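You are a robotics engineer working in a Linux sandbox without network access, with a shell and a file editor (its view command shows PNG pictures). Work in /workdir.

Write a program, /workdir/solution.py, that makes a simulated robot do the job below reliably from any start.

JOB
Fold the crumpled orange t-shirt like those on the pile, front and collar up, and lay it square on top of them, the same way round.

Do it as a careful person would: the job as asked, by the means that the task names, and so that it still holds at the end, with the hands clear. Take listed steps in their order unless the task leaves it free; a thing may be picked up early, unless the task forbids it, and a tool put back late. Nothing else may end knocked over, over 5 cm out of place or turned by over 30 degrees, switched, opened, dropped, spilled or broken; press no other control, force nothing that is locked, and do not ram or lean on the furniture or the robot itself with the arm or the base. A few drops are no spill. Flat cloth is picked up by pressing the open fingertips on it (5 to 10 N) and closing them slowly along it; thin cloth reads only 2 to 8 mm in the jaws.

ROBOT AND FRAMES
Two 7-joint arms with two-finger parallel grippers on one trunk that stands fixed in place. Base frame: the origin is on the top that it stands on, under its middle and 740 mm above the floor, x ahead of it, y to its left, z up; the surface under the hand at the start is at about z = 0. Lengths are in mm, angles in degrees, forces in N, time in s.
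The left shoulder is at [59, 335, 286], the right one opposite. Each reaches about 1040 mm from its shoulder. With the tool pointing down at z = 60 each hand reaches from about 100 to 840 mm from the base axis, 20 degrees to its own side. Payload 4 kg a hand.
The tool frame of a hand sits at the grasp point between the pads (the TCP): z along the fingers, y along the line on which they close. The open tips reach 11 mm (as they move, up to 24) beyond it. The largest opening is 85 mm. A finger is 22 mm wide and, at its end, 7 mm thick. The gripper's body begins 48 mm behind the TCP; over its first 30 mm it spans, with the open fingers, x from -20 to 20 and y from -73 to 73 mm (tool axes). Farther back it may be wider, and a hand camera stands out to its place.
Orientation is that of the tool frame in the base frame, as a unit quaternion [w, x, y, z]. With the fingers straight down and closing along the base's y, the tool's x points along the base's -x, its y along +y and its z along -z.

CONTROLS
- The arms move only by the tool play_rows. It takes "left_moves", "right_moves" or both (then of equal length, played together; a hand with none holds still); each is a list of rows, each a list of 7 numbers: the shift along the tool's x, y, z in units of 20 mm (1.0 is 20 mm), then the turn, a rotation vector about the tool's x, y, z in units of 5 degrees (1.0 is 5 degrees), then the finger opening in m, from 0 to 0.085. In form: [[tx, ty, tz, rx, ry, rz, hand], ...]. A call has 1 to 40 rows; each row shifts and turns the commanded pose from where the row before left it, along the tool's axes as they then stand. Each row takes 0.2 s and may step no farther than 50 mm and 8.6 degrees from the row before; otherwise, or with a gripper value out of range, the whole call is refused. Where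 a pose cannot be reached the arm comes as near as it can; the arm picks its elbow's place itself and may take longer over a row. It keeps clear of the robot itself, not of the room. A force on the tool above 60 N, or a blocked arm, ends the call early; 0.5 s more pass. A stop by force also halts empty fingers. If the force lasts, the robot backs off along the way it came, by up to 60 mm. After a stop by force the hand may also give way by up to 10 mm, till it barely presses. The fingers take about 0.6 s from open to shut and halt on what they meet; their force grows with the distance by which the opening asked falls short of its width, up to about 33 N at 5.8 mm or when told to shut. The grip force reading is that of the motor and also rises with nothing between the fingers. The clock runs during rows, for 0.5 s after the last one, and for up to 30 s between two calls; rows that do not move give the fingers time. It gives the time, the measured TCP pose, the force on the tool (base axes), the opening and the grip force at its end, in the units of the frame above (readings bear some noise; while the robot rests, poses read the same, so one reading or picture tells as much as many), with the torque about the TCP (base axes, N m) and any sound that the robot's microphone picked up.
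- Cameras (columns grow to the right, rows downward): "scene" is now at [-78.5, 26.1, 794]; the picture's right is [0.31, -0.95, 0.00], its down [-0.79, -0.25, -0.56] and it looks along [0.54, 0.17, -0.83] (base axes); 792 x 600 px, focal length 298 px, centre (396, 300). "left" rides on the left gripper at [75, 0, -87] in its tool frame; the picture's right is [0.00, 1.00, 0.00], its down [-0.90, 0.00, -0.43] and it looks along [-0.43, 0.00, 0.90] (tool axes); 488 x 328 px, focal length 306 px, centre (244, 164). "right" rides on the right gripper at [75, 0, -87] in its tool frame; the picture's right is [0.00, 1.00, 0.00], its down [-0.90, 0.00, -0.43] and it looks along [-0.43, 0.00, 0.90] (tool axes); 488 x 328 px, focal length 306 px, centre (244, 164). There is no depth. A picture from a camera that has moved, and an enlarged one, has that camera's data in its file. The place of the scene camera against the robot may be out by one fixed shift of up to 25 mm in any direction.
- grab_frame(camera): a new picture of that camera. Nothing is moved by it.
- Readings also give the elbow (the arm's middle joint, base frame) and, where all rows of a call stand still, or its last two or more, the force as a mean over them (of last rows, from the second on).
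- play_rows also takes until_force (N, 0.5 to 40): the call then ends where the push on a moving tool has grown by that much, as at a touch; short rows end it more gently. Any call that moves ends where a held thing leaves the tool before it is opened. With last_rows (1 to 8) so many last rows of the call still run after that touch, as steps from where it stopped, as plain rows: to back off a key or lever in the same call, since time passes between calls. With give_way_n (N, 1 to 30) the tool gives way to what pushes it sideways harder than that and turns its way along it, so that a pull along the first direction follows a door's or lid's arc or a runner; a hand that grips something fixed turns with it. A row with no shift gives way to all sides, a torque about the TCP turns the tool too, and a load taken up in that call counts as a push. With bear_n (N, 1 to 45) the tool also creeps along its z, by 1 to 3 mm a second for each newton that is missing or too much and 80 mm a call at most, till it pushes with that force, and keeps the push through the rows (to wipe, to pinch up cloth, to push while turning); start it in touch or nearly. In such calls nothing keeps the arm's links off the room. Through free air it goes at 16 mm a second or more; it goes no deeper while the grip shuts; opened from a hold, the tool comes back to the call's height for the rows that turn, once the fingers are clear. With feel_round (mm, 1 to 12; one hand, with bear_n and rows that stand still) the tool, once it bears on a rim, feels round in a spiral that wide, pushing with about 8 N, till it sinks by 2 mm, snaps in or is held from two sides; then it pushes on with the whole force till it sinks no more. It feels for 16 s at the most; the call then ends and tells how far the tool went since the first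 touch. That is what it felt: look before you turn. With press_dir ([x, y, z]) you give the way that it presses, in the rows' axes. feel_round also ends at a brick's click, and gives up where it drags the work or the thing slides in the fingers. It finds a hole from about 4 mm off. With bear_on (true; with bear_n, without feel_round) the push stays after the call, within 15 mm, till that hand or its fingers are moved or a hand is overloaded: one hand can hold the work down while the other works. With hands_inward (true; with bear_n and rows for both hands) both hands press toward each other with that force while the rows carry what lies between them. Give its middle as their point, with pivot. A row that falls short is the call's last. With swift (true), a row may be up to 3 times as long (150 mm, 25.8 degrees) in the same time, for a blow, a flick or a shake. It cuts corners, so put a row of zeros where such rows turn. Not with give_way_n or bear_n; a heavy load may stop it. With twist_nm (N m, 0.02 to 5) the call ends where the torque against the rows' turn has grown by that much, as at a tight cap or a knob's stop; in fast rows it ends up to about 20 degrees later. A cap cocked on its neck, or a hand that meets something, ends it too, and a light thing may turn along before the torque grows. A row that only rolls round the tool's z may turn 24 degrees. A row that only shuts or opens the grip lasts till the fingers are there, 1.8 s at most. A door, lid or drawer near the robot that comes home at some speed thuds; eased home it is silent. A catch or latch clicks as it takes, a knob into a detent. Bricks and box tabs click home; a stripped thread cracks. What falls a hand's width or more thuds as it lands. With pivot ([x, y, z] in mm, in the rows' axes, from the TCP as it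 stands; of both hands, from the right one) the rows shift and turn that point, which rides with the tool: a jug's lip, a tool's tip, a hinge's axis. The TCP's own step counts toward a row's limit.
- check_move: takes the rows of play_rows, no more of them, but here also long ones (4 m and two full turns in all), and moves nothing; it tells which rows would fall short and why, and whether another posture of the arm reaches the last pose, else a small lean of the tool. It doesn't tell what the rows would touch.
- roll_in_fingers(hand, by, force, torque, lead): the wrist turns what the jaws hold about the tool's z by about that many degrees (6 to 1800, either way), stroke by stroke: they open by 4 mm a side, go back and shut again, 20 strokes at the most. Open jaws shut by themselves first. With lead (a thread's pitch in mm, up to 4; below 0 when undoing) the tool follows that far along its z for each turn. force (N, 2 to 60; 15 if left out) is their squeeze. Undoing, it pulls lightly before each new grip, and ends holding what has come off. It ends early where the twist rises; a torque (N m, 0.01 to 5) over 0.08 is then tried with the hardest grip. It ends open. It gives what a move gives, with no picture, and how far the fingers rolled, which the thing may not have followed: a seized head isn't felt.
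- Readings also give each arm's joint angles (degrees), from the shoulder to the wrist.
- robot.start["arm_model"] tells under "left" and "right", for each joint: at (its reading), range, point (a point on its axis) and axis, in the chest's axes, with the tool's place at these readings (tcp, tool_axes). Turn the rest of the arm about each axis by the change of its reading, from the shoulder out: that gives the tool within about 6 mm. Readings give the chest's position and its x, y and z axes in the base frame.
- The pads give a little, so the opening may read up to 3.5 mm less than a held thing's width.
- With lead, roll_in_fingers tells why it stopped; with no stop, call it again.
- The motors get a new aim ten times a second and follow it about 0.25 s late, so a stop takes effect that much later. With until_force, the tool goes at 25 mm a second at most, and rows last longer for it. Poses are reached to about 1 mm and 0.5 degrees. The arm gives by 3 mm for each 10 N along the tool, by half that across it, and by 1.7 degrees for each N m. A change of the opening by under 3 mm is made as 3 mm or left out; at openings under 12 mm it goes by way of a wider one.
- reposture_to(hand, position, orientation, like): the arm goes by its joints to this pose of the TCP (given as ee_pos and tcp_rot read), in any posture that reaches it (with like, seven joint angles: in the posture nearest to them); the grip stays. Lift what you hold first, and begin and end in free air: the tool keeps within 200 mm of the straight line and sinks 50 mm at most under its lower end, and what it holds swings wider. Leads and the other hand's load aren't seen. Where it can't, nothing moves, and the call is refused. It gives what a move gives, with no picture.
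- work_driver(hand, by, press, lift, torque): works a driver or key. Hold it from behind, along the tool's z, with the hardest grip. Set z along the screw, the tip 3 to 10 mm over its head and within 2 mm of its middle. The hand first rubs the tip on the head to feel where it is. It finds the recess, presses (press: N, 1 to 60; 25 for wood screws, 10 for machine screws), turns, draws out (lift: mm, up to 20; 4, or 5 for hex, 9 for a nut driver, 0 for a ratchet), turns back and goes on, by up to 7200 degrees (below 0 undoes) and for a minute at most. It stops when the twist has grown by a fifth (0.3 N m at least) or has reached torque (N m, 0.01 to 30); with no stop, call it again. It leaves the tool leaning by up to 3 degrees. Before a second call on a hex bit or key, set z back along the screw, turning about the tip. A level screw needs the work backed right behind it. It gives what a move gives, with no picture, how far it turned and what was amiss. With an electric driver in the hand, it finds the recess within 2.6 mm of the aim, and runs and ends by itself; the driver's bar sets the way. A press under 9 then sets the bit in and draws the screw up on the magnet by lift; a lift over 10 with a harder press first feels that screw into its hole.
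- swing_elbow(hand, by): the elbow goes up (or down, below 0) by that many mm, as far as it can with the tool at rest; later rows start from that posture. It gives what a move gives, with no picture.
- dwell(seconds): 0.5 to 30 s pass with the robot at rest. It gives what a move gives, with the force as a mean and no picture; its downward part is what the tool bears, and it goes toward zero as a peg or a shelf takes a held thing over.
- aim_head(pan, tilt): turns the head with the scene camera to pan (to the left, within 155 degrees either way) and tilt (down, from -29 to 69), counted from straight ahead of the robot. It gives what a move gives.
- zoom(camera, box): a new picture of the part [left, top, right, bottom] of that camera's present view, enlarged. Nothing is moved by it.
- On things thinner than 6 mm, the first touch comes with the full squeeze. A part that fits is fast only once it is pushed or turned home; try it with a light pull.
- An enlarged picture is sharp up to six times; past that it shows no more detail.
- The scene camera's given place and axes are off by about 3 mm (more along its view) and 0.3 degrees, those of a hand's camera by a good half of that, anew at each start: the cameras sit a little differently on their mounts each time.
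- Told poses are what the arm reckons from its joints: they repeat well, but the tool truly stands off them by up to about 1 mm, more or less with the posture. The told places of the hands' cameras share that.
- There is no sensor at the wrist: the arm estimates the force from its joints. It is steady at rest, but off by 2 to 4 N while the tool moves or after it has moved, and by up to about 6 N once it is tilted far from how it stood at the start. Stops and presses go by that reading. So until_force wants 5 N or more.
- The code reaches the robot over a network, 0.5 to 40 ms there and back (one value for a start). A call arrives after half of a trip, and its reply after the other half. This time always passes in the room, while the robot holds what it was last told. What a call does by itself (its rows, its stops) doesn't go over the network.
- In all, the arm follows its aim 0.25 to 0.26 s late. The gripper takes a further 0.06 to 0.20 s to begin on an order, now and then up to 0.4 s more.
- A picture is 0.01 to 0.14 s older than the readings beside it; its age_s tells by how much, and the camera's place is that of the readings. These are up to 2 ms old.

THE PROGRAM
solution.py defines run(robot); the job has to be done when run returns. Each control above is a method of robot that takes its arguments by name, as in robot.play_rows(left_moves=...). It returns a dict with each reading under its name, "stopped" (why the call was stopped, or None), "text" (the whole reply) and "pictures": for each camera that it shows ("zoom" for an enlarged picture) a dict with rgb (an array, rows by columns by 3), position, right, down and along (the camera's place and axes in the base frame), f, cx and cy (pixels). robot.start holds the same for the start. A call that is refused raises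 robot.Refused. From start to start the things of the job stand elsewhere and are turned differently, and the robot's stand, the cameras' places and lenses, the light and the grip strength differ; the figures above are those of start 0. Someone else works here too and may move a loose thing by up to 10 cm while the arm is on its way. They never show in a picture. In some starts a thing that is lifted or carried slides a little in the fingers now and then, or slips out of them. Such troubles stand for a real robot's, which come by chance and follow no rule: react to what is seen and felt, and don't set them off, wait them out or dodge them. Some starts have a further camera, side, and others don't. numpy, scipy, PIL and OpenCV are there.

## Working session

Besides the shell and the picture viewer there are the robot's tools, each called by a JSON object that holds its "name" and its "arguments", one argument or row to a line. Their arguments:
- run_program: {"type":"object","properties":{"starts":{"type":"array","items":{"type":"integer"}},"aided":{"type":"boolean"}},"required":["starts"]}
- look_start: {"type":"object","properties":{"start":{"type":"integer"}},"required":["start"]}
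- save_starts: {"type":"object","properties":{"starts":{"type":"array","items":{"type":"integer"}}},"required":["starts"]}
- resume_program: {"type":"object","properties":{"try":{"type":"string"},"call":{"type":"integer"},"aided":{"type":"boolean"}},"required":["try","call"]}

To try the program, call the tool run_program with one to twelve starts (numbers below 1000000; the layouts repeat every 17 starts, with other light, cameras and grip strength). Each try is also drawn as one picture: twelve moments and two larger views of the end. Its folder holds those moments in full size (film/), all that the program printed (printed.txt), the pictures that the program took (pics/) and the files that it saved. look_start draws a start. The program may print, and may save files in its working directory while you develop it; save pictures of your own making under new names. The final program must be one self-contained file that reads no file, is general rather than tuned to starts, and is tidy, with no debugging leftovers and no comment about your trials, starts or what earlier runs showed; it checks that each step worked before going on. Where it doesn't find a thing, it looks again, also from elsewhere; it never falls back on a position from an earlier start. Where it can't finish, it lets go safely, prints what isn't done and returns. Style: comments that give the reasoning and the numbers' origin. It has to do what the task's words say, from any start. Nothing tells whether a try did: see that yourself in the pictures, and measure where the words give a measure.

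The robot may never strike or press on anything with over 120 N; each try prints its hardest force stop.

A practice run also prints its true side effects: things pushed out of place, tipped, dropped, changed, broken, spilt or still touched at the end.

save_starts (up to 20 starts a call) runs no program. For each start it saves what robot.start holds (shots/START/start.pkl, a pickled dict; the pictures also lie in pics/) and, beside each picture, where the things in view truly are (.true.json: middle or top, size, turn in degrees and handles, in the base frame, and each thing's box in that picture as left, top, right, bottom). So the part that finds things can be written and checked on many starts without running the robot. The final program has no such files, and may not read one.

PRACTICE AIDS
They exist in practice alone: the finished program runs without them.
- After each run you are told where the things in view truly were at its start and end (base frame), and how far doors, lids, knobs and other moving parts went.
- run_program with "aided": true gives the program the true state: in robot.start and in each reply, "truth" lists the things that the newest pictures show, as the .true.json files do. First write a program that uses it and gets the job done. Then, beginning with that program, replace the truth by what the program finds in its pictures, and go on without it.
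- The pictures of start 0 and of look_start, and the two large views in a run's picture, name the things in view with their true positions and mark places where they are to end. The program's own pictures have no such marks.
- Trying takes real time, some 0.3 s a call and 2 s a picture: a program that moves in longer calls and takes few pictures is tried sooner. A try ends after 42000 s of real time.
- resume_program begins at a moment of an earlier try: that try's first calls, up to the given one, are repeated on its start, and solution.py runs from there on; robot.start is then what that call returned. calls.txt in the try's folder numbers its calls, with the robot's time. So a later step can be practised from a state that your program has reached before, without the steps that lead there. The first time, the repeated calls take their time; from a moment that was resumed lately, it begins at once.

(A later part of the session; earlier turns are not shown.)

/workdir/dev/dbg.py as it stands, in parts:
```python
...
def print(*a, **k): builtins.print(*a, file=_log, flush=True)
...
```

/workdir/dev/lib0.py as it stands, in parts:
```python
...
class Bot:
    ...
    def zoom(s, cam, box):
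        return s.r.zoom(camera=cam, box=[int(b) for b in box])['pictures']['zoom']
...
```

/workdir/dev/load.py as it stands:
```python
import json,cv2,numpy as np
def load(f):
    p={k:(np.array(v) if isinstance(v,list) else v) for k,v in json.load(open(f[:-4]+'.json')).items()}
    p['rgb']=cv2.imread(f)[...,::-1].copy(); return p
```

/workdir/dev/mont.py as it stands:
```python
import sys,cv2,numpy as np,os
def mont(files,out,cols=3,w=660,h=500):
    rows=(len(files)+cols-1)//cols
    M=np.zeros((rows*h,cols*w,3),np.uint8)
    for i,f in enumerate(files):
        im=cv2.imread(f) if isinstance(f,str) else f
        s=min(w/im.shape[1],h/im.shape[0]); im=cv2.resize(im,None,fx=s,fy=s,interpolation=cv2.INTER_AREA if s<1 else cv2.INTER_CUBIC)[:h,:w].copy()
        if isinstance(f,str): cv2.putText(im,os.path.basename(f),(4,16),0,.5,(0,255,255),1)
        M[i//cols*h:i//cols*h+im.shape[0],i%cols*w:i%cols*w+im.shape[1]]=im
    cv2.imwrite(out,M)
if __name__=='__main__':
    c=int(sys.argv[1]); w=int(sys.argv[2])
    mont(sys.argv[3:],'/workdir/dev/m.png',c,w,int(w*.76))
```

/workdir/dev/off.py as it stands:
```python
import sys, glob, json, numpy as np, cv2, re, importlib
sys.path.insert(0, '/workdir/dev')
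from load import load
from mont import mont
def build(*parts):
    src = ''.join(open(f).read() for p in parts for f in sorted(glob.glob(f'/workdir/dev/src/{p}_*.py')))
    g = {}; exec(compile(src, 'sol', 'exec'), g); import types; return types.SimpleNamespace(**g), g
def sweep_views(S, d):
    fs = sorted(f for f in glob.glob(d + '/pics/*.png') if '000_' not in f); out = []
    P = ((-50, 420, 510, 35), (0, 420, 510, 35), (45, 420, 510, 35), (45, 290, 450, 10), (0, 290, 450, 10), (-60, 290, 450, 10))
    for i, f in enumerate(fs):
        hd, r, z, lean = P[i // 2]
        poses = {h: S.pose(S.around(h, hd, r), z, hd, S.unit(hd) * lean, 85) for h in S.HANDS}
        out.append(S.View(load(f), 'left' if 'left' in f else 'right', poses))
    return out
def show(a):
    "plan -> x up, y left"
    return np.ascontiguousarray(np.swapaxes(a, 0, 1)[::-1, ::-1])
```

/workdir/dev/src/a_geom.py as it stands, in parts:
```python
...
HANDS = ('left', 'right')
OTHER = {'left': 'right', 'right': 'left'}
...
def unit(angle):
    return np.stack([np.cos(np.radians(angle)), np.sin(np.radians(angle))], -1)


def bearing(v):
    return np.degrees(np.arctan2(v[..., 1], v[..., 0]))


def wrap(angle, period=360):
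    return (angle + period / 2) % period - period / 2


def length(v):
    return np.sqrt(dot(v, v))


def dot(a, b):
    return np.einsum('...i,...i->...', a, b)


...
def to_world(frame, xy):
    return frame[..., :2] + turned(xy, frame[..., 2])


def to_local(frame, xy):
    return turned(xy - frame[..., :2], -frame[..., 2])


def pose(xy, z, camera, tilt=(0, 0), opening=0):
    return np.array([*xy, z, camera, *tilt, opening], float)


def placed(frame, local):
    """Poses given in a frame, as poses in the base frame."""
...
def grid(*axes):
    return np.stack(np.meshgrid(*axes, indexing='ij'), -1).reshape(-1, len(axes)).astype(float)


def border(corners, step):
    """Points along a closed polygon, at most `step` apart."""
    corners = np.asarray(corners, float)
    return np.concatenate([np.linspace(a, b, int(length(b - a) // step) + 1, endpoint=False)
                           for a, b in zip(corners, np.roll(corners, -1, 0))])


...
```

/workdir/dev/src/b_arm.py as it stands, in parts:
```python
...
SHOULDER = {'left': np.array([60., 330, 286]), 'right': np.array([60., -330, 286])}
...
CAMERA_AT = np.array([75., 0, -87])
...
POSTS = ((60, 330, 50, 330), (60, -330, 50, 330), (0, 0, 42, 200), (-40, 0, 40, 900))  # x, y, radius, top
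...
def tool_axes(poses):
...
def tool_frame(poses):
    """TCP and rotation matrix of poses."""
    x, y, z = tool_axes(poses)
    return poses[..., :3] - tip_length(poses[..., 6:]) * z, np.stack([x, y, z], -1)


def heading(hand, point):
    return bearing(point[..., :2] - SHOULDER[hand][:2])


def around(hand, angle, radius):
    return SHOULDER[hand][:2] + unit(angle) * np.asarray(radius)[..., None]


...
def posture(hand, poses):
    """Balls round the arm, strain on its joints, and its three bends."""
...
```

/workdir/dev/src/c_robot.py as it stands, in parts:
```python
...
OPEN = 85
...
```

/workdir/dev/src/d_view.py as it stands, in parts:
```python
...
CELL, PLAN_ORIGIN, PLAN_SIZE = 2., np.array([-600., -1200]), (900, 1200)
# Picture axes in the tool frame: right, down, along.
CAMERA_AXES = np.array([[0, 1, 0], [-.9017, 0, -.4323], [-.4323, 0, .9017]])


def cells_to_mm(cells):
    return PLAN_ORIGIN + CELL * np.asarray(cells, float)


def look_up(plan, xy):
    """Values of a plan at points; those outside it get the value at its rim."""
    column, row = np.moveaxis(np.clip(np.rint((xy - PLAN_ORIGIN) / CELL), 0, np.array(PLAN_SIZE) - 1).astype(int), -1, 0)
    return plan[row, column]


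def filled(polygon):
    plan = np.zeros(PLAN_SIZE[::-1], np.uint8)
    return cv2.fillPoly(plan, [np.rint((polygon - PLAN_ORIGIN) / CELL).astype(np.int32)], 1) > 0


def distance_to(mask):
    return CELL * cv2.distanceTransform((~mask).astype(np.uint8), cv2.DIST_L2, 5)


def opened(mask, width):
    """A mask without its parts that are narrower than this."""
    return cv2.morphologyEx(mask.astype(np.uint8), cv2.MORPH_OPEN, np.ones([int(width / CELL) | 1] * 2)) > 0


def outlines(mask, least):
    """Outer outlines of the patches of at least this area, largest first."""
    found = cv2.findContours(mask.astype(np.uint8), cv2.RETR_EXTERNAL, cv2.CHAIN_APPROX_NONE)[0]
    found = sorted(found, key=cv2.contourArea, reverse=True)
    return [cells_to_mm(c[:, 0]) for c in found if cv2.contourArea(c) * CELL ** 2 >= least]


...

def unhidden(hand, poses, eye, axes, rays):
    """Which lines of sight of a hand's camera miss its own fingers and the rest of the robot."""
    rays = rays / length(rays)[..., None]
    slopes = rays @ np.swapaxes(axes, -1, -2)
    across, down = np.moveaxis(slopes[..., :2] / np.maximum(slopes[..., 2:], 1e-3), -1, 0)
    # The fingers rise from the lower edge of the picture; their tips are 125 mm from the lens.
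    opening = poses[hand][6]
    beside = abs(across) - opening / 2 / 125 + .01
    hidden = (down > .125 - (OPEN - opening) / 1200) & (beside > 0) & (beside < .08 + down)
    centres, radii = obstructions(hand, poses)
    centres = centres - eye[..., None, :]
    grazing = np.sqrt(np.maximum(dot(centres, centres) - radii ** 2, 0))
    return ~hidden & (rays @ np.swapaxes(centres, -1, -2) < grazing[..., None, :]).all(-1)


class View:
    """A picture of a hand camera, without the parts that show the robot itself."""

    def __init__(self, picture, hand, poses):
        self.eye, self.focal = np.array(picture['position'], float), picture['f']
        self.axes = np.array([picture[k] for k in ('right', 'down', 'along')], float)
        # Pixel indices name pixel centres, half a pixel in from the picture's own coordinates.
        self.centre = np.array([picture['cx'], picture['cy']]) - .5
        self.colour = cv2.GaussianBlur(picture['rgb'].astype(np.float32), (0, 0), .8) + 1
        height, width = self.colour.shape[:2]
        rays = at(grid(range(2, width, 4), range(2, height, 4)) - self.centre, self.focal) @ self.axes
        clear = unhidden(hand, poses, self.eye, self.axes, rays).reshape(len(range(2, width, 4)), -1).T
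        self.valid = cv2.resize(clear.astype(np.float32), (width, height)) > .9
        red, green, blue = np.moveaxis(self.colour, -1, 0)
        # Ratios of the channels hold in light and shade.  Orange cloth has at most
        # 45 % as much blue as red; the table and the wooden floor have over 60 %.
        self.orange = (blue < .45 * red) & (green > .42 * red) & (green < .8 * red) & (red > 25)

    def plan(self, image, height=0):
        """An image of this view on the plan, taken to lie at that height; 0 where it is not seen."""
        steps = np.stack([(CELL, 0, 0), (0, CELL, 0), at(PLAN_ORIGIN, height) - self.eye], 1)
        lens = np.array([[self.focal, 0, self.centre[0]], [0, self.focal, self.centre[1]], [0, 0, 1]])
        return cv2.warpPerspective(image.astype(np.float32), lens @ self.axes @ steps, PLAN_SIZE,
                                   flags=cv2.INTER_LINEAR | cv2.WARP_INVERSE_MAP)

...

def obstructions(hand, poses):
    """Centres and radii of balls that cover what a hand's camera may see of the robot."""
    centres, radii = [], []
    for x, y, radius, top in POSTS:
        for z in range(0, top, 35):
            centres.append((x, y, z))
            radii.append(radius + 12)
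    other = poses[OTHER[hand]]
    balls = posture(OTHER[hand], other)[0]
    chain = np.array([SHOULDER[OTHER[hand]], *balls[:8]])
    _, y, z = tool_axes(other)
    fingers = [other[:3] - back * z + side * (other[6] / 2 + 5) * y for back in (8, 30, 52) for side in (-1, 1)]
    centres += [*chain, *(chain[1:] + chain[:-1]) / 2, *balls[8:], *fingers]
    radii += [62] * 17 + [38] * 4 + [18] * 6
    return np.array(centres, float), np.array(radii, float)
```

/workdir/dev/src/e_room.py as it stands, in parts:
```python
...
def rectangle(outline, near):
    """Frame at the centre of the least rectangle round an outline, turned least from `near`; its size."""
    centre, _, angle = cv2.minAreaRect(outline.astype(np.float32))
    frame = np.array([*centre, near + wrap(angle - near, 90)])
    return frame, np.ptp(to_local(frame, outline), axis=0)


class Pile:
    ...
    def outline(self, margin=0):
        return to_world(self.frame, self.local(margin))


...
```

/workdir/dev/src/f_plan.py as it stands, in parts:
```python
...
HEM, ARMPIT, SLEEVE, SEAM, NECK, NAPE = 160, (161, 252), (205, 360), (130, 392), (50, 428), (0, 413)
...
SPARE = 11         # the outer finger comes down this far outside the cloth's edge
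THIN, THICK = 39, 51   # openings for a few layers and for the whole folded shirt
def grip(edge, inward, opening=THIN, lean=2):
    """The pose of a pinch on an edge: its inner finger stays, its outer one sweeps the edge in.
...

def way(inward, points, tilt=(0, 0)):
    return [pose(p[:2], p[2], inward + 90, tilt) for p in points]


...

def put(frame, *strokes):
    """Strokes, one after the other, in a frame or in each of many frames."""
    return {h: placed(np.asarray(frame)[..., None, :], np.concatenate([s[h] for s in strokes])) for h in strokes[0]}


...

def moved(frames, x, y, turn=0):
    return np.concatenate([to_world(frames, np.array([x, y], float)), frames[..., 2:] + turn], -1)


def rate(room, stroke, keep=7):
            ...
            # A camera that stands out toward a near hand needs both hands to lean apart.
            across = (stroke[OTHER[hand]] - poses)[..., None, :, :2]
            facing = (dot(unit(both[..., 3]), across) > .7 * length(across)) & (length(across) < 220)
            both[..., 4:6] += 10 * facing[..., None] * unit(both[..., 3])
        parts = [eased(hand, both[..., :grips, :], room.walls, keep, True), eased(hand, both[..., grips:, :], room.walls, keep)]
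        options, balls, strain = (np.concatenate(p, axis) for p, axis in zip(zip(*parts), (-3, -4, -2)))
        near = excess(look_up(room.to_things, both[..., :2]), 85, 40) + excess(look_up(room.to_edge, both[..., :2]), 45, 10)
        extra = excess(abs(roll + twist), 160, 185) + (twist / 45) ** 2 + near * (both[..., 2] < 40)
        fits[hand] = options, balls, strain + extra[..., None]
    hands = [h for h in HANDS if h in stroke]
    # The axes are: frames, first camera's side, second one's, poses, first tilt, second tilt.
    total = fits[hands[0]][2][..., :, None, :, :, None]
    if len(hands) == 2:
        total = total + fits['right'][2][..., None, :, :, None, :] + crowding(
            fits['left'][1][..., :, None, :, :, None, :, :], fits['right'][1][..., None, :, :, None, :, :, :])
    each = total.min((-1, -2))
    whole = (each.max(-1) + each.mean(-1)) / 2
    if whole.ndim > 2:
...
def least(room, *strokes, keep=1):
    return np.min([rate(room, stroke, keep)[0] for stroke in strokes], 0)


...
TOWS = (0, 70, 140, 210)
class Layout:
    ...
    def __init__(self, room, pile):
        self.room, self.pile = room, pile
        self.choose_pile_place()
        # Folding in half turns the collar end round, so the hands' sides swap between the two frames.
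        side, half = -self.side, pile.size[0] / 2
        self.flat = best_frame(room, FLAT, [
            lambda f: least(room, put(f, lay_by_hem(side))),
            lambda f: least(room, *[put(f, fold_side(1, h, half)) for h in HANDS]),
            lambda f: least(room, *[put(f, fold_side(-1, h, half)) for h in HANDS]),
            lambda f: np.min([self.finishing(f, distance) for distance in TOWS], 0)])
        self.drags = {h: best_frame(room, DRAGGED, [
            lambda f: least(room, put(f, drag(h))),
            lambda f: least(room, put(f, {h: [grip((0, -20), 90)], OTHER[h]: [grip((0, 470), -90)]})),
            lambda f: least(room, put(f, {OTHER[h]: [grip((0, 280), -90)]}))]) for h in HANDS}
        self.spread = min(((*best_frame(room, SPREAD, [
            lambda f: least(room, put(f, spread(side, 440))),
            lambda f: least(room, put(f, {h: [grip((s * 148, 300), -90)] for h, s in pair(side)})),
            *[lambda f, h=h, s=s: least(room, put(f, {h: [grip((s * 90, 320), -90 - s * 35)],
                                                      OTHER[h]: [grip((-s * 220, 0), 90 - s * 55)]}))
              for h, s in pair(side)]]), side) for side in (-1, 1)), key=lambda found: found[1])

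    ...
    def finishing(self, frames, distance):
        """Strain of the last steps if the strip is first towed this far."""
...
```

```bash
cd /workdir/dev; python3 - <<'E'
p='src/d_view.py'; s=open(p).read()
a=s.index('def unhidden'); b=s.index('class View')
s=s[:a]+'''def covering(hand, poses):
    """Centres and radii of balls that cover an arm; the first seven are its upper arm."""
    balls = posture(hand, poses)[0]
    chain = np.concatenate([np.broadcast_to(SHOULDER[hand], balls[..., :1, :].shape), balls[..., :8, :]], -2)
    _, y, z = tool_axes(poses)
    links = [chain[..., i // 2, :] / 2 + chain[..., (i + 1) // 2, :] / 2 for i in range(17)]
    fingers = [poses[..., :3] - back * z + side * (poses[..., 6:] / 2 + 5) * y for back in (8, 30, 52) for side in (-1, 1)]
    return np.concatenate([np.stack(links + fingers, -2), balls[..., 8:, :]], -2), np.array([62] * 17 + [18] * 6 + [38] * 4)


def blocked(eye, rays, centres, radii):
    """Which lines of sight meet a ball."""
    centres = centres - eye[..., None, :]
    grazing = np.sqrt(np.maximum(dot(centres, centres) - radii ** 2, 0))
    return (rays / length(rays)[..., None] @ np.swapaxes(centres, -1, -2) > grazing[..., None, :]).any(-1)


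def unhidden(hand, poses, eye, axes, rays):
    """Which lines of sight of a hand's camera miss its fingers, its arm and the robot's posts."""
    slopes = rays @ np.swapaxes(axes, -1, -2)
    across, down = np.moveaxis(slopes[..., :2] / np.maximum(slopes[..., 2:], 1e-3), -1, 0)
    # The fingers rise from the lower edge of the picture; their tips are 125 mm from the lens.
    opening = poses[..., 6:]
    beside = abs(across) - opening / 2 / 125 + .01
    hidden = (down > .125 - (OPEN - opening) / 1200) & (beside > 0) & (beside < .08 + down)
    posts = np.array([(x, y, z, radius + 12) for x, y, radius, top in POSTS for z in range(0, top, 35)], float)
    centres, radii = covering(hand, poses)
    return ~(hidden | blocked(eye, rays, posts[:, :3], posts[:, 3]) | blocked(eye, rays, centres[..., :7, :], radii[:7]))


def sights(hand, poses, points):
    """The camera's place at these poses, its rays to the points, and which of them it shows."""
    tcp, tool = tool_frame(poses)
    eye, axes = tcp + tool @ CAMERA_AT, CAMERA_AXES @ np.swapaxes(tool, -1, -2)
    rays = points - eye[..., None, :]
    slopes = rays @ np.swapaxes(axes, -1, -2)
    return eye, rays, (abs(slopes[..., :2]) < FIELD * slopes[..., 2:]).all(-1) & unhidden(hand, poses, eye, axes, rays)


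def vantages(hand, centre):
    """Poses all over the hand's reach from which its camera looks at a point of the table."""
    turn, radius, z, roll = grid((-75, -45, -22, 0, 22, 45, 75), range(200, 701, 70), range(250, 571, 80), range(-135, 136, 45)).T
    course = np.clip(heading(hand, centre) + turn, -115, 115)
    poses = np.c_[around(hand, course, radius), z, course + roll, np.zeros((len(z), 2)), np.full(len(z), OPEN)]
    for _ in range(3):
        tcp, tool = tool_frame(poses)
        eye = tcp + tool @ CAMERA_AT
        away = centre - eye[:, :2]
        # The camera looks 26 degrees toward the fingers; the free part of its picture is 5 degrees above that.
        poses[:, 4:6] = unit(bearing(away)) * np.degrees(np.arctan2(length(away), eye[:, 2]))[:, None] + 21 * unit(poses[:, 3])
    return poses[length(poses[:, 4:6]) < 62]


'''+s[b:]
s=s.replace("clear = unhidden(hand, poses, self.eye, self.axes, rays).reshape(len(range(2, width, 4)), -1).T",
"clear = (unhidden(hand, poses[hand], self.eye, self.axes, rays)\n                 & ~blocked(self.eye, rays, *covering(OTHER[hand], poses[OTHER[hand]])))\n        clear = clear.reshape(len(range(2, width, 4)), -1).T")
s=s.replace("[-.4323, 0, .9017]])\n","[-.4323, 0, .9017]])\nFIELD = np.array([.77, .51])       # slopes of the picture's edges, less a small margin\n")
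s=s[:s.index('def obstructions')]
open(p,'w').write(s)

p='src/f_plan.py'; s=open(p).read()
a=s.index('def way('); b=s.index('def put(')
s=s[:a]+'''def way(points, inward=90, tilt=(0, 0)):
    return [pose(p[:2], p[2], inward + 90, tilt) for p in points]


def arc(start, end, height, inward, count):
    """Half an ellipse from one point over to another."""
    angles = np.linspace(0, np.pi, count + 1)[1:, None]
    start, end = np.asarray(start, float), np.asarray(end, float)
    return way(start + (end - start) * (1 - np.cos(angles)) / 2 + np.sin(angles) * [0, 0, height], inward)


def pair(side):
    """Each hand with the sign of its x, given that of the left one."""
    return ('left', side), ('right', -side)


def drag(hand):
    """Hang the shirt from one point and draw it down along -y: its lowest point trails."""
    return {hand: way([(0, 440, 496), (0, 220, 255), (0, 0, 12)])}


def spread(side, span):
    """Hang it from two tips and draw it down along -y, so that it falls open behind the hands."""
    return {h: way([(s * span / 2, 360, 400), (s * span / 2, 180, 195), (s * span / 2, 0, 11)], 90 + 90 * s)
            for h, s in pair(side)}


def lay_by_hem(side):
    """The collar touches first; the hands travel the shirt's length, or a pleat would be left across it."""
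    return {h: way([(s * (HEM - 12), y, z) for y, z in ((447, 426), (242, 216), (47, 24), (22, 9))]) for h, s in pair(side)}


def take_side(side, sleeve_hand, sleeve=(SLEEVE[0], SLEEVE[1] - 14), hem=(HEM, 14)):
    return {h: [grip((side * x, y), 90 + 90 * side)] for h, (x, y) in ((sleeve_hand, sleeve), (OTHER[sleeve_hand], hem))}


def fold_side(grips, side, half_width, count=2):
    """Fold one side in by its sleeve and its hem corner; the bend takes up 18 mm of cloth."""
    stroke = {}
    for hand, (first,) in grips.items():
        end = side * (2 * half_width + 18) - first[0]
        stroke[hand] = [first, *arc(first[:3], (end, first[1], 11), .3 * abs(end - first[0]), 90 + 90 * side, count)]
    return stroke


def lay_across(side, sleeve_hand):
    """Lay the shirt down sideways, hanging from the sleeve and the hem corner that end on this side."""
    return {hand: way([(side * (x - 410), y, 370), (side * (x - 205), y, 190), (side * x, y, 11)], 90 + 90 * side)
            for hand, (x, y) in ((sleeve_hand, (SLEEVE[0] - 28, SLEEVE[1] - 14)), (OTHER[sleeve_hand], (HEM - 28, 14)))}


def tow(side, half_span, distance):
    """Draw the strip nearer by its hem."""
    grips = {h: grip((s * half_span, 0), 90, lean=4) for h, s in pair(side)}
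    return {h: [g, *way([(g[0], g[1] - distance, 9)])] for h, g in grips.items()}


def fold_in_half(side, half_span, edges=(412, 412), count=2):
    """Take the strip by its shoulders and bring them over to the hem."""
    stroke = {}
    for (hand, s), edge in zip(pair(side), edges):
        first = grip((s * half_span, edge), -90, lean=6)
        x = s * (half_span + 3)                    # a little wider keeps the collar edge taut
        stroke[hand] = [first, *arc((x, first[1], 16), (x, 38, 26), 150, -90, count)]
    return stroke


def take_packet(side, half_span, size):
    """Take the folded shirt (frame at its middle, y to the collar) by its collar end and let it hang."""
    return {h: [grip((s * half_span, size / 2), -90, THICK, 9),
                *way([(s * half_span, size / 2 - 60, 76), (s * half_span, size / 2 - 150, size + 20)], -90)]
            for h, s in pair(side)}


def lay_packet(side, half_span, size, top):
    """Set its fold down, then swing its collar end down round it: nothing slides on what lies below."""
    hang = size - (THICK - SPARE)
    steps = ((0, hang + 60), (0, hang + 12), (25, hang - 3), (.5 * hang, .79 * hang), (.87 * hang, .42 * hang), (hang + 10, 24))
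    return {h: way([(s * half_span, y - size / 2 - 12, top + z) for y, z in steps], -90, (0, -15)) for h, s in pair(side)}


'''+s[b:]
a=s.index('def put('); b=s.index('def moved(')
s=s[:a]+'''def put(frame, stroke):
    """A stroke in a frame, or in each of many frames."""
    return {h: placed(np.asarray(frame)[..., None, :], np.array(poses)) for h, poses in stroke.items()}


def joined(first, second):
    """One stroke after another.  Two hands turn with the line between them, so that the cloth is not wrung."""
    stroke = {}
    for hand in first:
        old = np.array(first[hand])
        new = np.array(np.broadcast_to(second[hand], old.shape[:-2] + second[hand].shape[-2:]))
        if len(first) == 2:
            turn = bearing(second['left'] - second['right']) - bearing(np.subtract(first['left'], first['right']))[..., -1:]
        else:
            turn = heading(hand, new) - heading(hand, old)[..., -1:]
        new[..., 3] = old[..., -1:, 3] + turn
        stroke[hand] = np.concatenate([old, new], -2)
    return stroke


'''+s[b:]
s=s.replace("""        fits[hand] = options, balls, strain + extra[..., None]
""","""        options[..., grips:, :, :] = both[..., grips:, None, :]      # along the way, the tilts are chosen when it is played
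        fits[hand] = options, balls, strain + extra[..., None]
""")
s=s.replace("""            lambda f: least(room, *[put(f, fold_side(1, h, half)) for h in HANDS]),
            lambda f: least(room, *[put(f, fold_side(-1, h, half)) for h in HANDS]),
            lambda f: np.min([self.finishing(f, distance) for distance in TOWS], 0)])""",
"""            *[lambda f, s=s: least(room, *[put(f, fold_side(take_side(s, h), s, half)) for h in HANDS]) for s in (1, -1)],
            lambda f: least(room, *[put(f, lay_across(s, h)) for s in (1, -1) for h in HANDS]) / 2,
            lambda f: np.min([self.finishing(f, distance) for distance in TOWS], 0)])[0]""")
s=s.replace("""{OTHER[h]: [grip((0, 280), -90)]}))]) for h in HANDS}""","""{OTHER[h]: [grip((0, 280), -90)]}))])[0] for h in HANDS}""")
s=s.replace("        self.spread = min(((*best_frame","        self.spread, _, self.spread_side = min(((*best_frame")
open(p,'w').write(s)
E
cat > src/g_shirt.py <<'E'
# ------------------------------------------------------------------- shirt
HALF_OUTLINE = np.array([(0, 0), (HEM, 0), ARMPIT, SLEEVE, SEAM, NECK, NAPE], float)
BODY = border(np.r_[HALF_OUTLINE, HALF_OUTLINE[-2:0:-1] * (-1, 1)], 12)
BODY = BODY[(BODY[:, 1] < ARMPIT[1] - 25) | (abs(BODY[:, 0]) < 100)]     # the sleeves lie differently each time
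DISC = np.array([spot for spot in grid(*[range(-48, 49, 6)] * 2) if length(spot) < 50])


class Shirt:
    """The orange shirt as seen from above.  Where views overlap, the earlier one counts."""

    def __init__(self, views, room, height):
        cloth = seen = np.zeros(PLAN_SIZE[::-1], bool)
        for view in views:
            cloth, seen = np.where(seen, cloth, view.plan(view.orange, height) > .5), seen | view.seen(height)
        cloth &= seen & (room.to_edge > -100)
        found = outlines(~opened(~cloth, 6), 3000)
        self.found = bool(found)
        if not found:
            return
        line = ndimage.gaussian_filter1d(found[0], 1.5, axis=0, mode='wrap')
        along = np.cumsum(length(line - np.roll(line, 1, 0)))
        self.outline = np.stack([np.interp(np.arange(0, along[-1], CELL), along, c, period=along[-1]) for c in line.T], 1)
        inside = filled(found[0])
        self.depth = distance_to(~inside) - distance_to(inside)       # negative outside the cloth
        self.whole = look_up(distance_to(~seen), self.outline).min() > 6
        self.to_print = distance_to(~cloth & inside)
        self.print = cells_to_mm(np.argwhere(opened(inside & seen & ~cloth, 8))[:, ::-1])
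        self.shows_print = len(self.print) * CELL ** 2 > 700

    def tip(self, score):
        """The point of the outline with the highest score, and the bearing from there into the cloth."""
        point = self.outline[np.argmax(score)]
        return point, bearing(DISC[look_up(self.depth, point + DISC) > 0].mean(0))

    def farthest(self, point):
        return self.tip(length(self.outline - point))

    def edge(self, frame, axis, sign, where):
        """How far the cloth reaches along an axis of a frame, in a finger's width round `where` on the other axis."""
        local = to_local(frame, self.outline)
        off = abs(local[:, 1 - axis] - where)
        return np.max(sign * local[off < off.min() + 5, axis])

    def hem(self):
        """The hem's frame and half width if it lies open: a straight edge of its length between square corners."""
        line, count = self.outline, len(self.outline)
        if cv2.contourArea(line.astype(np.float32), True) < 0:
            line = line[::-1]                                        # anticlockwise, with the cloth on its left
        bend = wrap(bearing(np.roll(line, -18, 0) - line) - bearing(line - np.roll(line, 18, 0)))
        corners = np.flatnonzero((bend > 45) & (bend == ndimage.maximum_filter1d(bend, 41, mode='wrap')))
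        best = None, 1
        for a, b in ((a, b) for a in corners for b in corners if 1.65 * HEM < length(line[b] - line[a]) < 2.15 * HEM):
            frame = np.array([*(line[a] + line[b]) / 2, bearing(line[b] - line[a])])
            local = to_local(frame, np.roll(line, -a, 0))
            end = (b - a) % count
            sides = local[-np.arange(20, 70)] - local[0], local[(end + np.arange(20, 70)) % count] - local[end]
            misfit = max(abs(local[:end, 1]).max() / 30, abs(wrap(bearing(np.concatenate(sides)) - 90)).max() / 30)
            if misfit < best[1]:
                best = (frame, local[end, 0]), misfit
        return best[0]

    def fit(self, points, frame):
        """The frame near the given one in which these points lie best on the outline, and their misfit.

        The misfit leaves out the worst twentieth of them: a turned-up corner does not count.
        """
        for step in (16, 8, 4, 2, 1):
            frames = frame + grid(*[range(-2, 3)] * 3) * (step, step, step / 4)
            frame = frames[np.minimum(abs(look_up(self.depth, to_world(frames[:, None], points))), 25).mean(-1).argmin()]
        return frame, np.percentile(abs(look_up(self.depth, to_world(frame, points))), 95)

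    def squared(self, near):
        """Frame and size of the rectangle that the shirt fills, and by how much its outline strays from that.

        Each side lies where the outline runs along it for the most part.
        """
        frame = rectangle(self.outline, near)[0]
        for _ in range(3):
            local = to_local(frame, self.outline)
            sides = np.r_[local.T, -local.T] / np.tile(np.ptp(local, axis=0), 2)[:, None]
            sides = [local[(sides.argmax(0) == i) & (abs(sides[1 - i % 2]) < .4)] for i in range(4)]
            if min(map(len, sides)) < 10:
                return frame, np.ptp(local, axis=0), np.inf
            reach = np.array([np.median(side[:, i % 2]) for i, side in enumerate(sides)])
            slant = np.mean([np.polyfit(side[:, 1], side[:, 0], 1)[0] for side in sides[::2]])
            frame = moved(frame, *(reach[:2] + reach[2:]) / 2, -np.degrees(slant))
        size = reach[:2] - reach[2:]
        return frame, size, abs((abs(to_local(frame, self.outline)) - size / 2).max(1)).max()


E
cat > t7.py <<'E'
from off import *
import types
S, g = build('[a-g]'); np.set_printoptions(precision=0, suppress=True, linewidth=250)
room = types.SimpleNamespace(to_edge=np.ones(S.PLAN_SIZE[::-1]))
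fs = sorted(glob.glob('../runs/01[0-7]*/pics/*zoom.png')) + [f for d in sorted(glob.glob('../runs/009_*')) for f in [x for x in sorted(glob.glob(d+'/pics/*.png')) if 'scene' not in x and '000_' not in x][3::2]]
far = {h: S.pose((60, 600 if h == 'left' else -600), 300, 0) for h in S.HANDS}
for f in fs:
    v = S.View(load(f), 'right', far); v.valid[:] = True
    sh = S.Shirt([v], room, 4)
    if not sh.found: continue
    hem = sh.hem(); out = [f[8:], 'whole', sh.whole, 'print', len(sh.print) * 4, 'hem', hem]
    if hem: out += ['flat', sh.fit(S.BODY, hem[0])]
    else: out += ['sq', sh.squared(-100)]
    print(*out)
E
python3 t7.py
```

```text
010_start11/pics/063_zoom.png whole True print 0 hem (array([185.,   2., -93.]), np.float64(152.61612355982686)) flat (array([181.,   6., -93.]), np.float32(52.29535))
011_start11/pics/064_zoom.png whole True print 0 hem (array([116.,  -3., -90.]), np.float64(152.19388031147736)) flat (array([112.,   2., -90.]), np.float32(8.0))
011_start11/pics/074_zoom.png whole True print 0 hem None sq (array([ 302.,  -48., -106.]), array([207., 392.]), np.float64(53.61810707088617))
011_start11/pics/084_zoom.png whole True print 0 hem None sq (array([297.,  -4., -82.]), array([145., 379.]), np.float64(52.233355124478095))
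012_start11/pics/062_zoom.png whole True print 0 hem (array([ 148.,    2., -102.]), np.float64(152.34259745377997)) flat (array([ 142.,    9., -102.]), np.float32(6.3938))
012_start11/pics/073_zoom.png whole True print 0 hem None sq (array([ 336.,  -60., -108.]), array([263., 413.]), np.float64(35.7412588715645))
012_start11/pics/084_zoom.png whole True print 0 hem None sq (array([ 347.,  -18., -101.]), array([174., 423.]), np.float64(9.948592023050267))
012_start11/pics/095_zoom.png whole True print 2704 hem None sq (array([ 253.,   -1., -100.]), array([181., 206.]), np.float64(12.499442995076265))
012_start11/pics/110_zoom.png whole True print 1480 hem None sq (array([ 135., -557.,  -96.]), array([186., 232.]), np.float64(31.223349283014038))
013_start11/pics/098_zoom.png whole True print 2740 hem None sq (array([ 253.,   -1., -101.]), array([181., 206.]), np.float64(12.155306324826896))
013_start11/pics/099_zoom.png whole True print 2720 hem None sq (array([ 253.,   -1., -100.]), array([181., 206.]), np.float64(12.374391655069388))
013_start11/pics/115_zoom.png whole True print 2404 hem None sq (array([ 108., -534.,  -78.]), array([180., 219.]), np.float64(12.785904164938387))
014_start11/pics/087_zoom.png whole True print 0 hem None sq (array([ 346.,  -18., -101.]), array([174., 423.]), np.float64(9.999466702935365))
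014_start11/pics/088_zoom.png whole True print 0 hem None sq (array([ 346.,  -18., -101.]), array([174., 423.]), np.float64(9.95201748253615))
014_start11/pics/100_zoom.png whole True print 0 hem None sq (array([ 452.,  -42., -103.]), array([177., 206.]), np.float64(8.457203405912068))
014_start11/pics/118_zoom.png whole True print 0 hem None sq (array([384.,  -4., -75.]), array([189., 274.]), np.float64(29.79838751191562))
014_start11/pics/138_zoom.png whole True print 0 hem None sq (array([ 191., -572.,  -51.]), array([206., 299.]), np.float64(45.37175094904936))
015_start11/pics/102_zoom.png whole True print 0 hem None sq (array([ 452.,  -42., -103.]), array([177., 207.]), np.float64(8.41282290883575))
015_start11/pics/103_zoom.png whole True print 0 hem None sq (array([ 452.,  -41., -103.]), array([177., 206.]), np.float64(8.109139055817437))
016_start11/pics/103_zoom.png whole True print 0 hem None sq (array([ 452.,  -42., -103.]), array([177., 206.]), np.float64(8.36859931169623))
016_start11/pics/104_zoom.png whole True print 0 hem None sq (array([ 452.,  -42., -103.]), array([176., 206.]), np.float64(8.163861755503973))
016_start11/pics/130_zoom.png whole True print 3344 hem None sq (array([ 423.,  -44., -105.]), array([183., 207.]), np.float64(13.570458404267015))
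017_start11/pics/088_zoom.png whole True print 0 hem None sq (array([ 347.,  -19., -101.]), array([174., 423.]), np.float64(9.47665228183675))
017_start11/pics/089_zoom.png whole True print 0 hem None sq (array([ 347.,  -19., -101.]), array([174., 423.]), np.float64(9.485803543764746))
017_start11/pics/108_zoom.png whole True print 3140 hem None sq (array([ 276.,   -4., -101.]), array([176., 207.]), np.float64(9.316445525540118))
017_start11/pics/131_zoom.png whole True print 3236 hem None sq (array([ 403.,  -34., -101.]), array([177., 212.]), np.float64(10.685489913535974))
009_start11/pics/033_right.png whole False print 660 hem None sq (array([ 393.,  -51., -116.]), array([294., 249.]), np.float64(116.96556038173098))
009_start11/pics/047_right.png whole False print 0 hem (array([ 270.,  -34., -100.]), np.float64(151.97920684697354)) flat (array([ 267.,  -34., -100.]), np.float32(112.272095))
009_start2/pics/032_right.png whole False print 0 hem None sq (array([ 411.,  -50., -124.]), array([285., 279.]), np.float64(97.7975431235715))
009_start2/pics/046_right.png whole False print 0 hem (array([283., -17., -99.]), np.float64(157.1559802349723)) flat (array([ 271.,  -15., -100.]), np.float32(123.96124))
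009_start26/pics/033_right.png whole False print 0 hem None sq (array([367., -46., -92.]), array([291., 227.]), np.float64(76.97992374770158))
009_start26/pics/047_right.png whole False print 0 hem (array([279., -73., -93.]), np.float64(151.6803474522135)) flat (array([275., -65., -93.]), np.float32(125.8938))
009_start28/pics/032_right.png whole False print 0 hem None sq (array([ 398.,  -49., -120.]), array([293., 262.]), np.float64(109.50131479383197))
009_start28/pics/046_right.png whole False print 0 hem (array([ 284.,  -31., -103.]), np.float64(155.17576474895816)) flat (array([ 274.,  -26., -104.]), np.float32(114.0))
009_start36/pics/033_right.png whole False print 0 hem None sq (array([ 444.,  -68., -141.]), array([259., 265.]), np.float64(88.74777420482499))
009_start36/pics/047_right.png whole False print 0 hem (array([289., -60., -99.]), np.float64(149.9494310610498)) flat (array([ 282.,  -59., -100.]), np.float32(118.0))
009_start43/pics/033_right.png whole False print 0 hem (array([ 423., -191.,  -35.]), np.float64(152.95897525258906)) flat (array([ 419., -195.,  -35.]), np.float32(184.75667))
009_start43/pics/047_right.png whole False print 0 hem None sq (array([ 434., -121.,  -51.]), array([169., 302.]), np.float64(56.608668997897865))
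009_start45/pics/033_right.png whole False print 936 hem None sq (array([ 414.,  -59., -125.]), array([285., 302.]), np.float64(100.7268095771115))
009_start45/pics/047_right.png whole False print 0 hem (array([271., -49., -98.]), np.float64(153.66918389906195)) flat (array([266., -45., -97.]), np.float32(112.567444))
009_start53/pics/032_right.png whole False print 2140 hem None sq (array([ 426.,  -40., -123.]), array([283., 321.]), np.float64(85.90564891568846))
009_start53/pics/046_right.png whole False print 0 hem None sq (array([ 436.,  -27., -129.]), array([241., 335.]), np.float64(91.65337625432139))
009_start9/pics/032_right.png whole False print 308 hem None sq (array([355., -51., -86.]), array([279., 226.]), np.float64(91.349000547852))
009_start9/pics/046_right.png whole False print 0 hem (array([271., -29., -96.]), np.float64(154.6183028573293)) flat (array([262., -23., -96.]), np.float32(121.89923))
```

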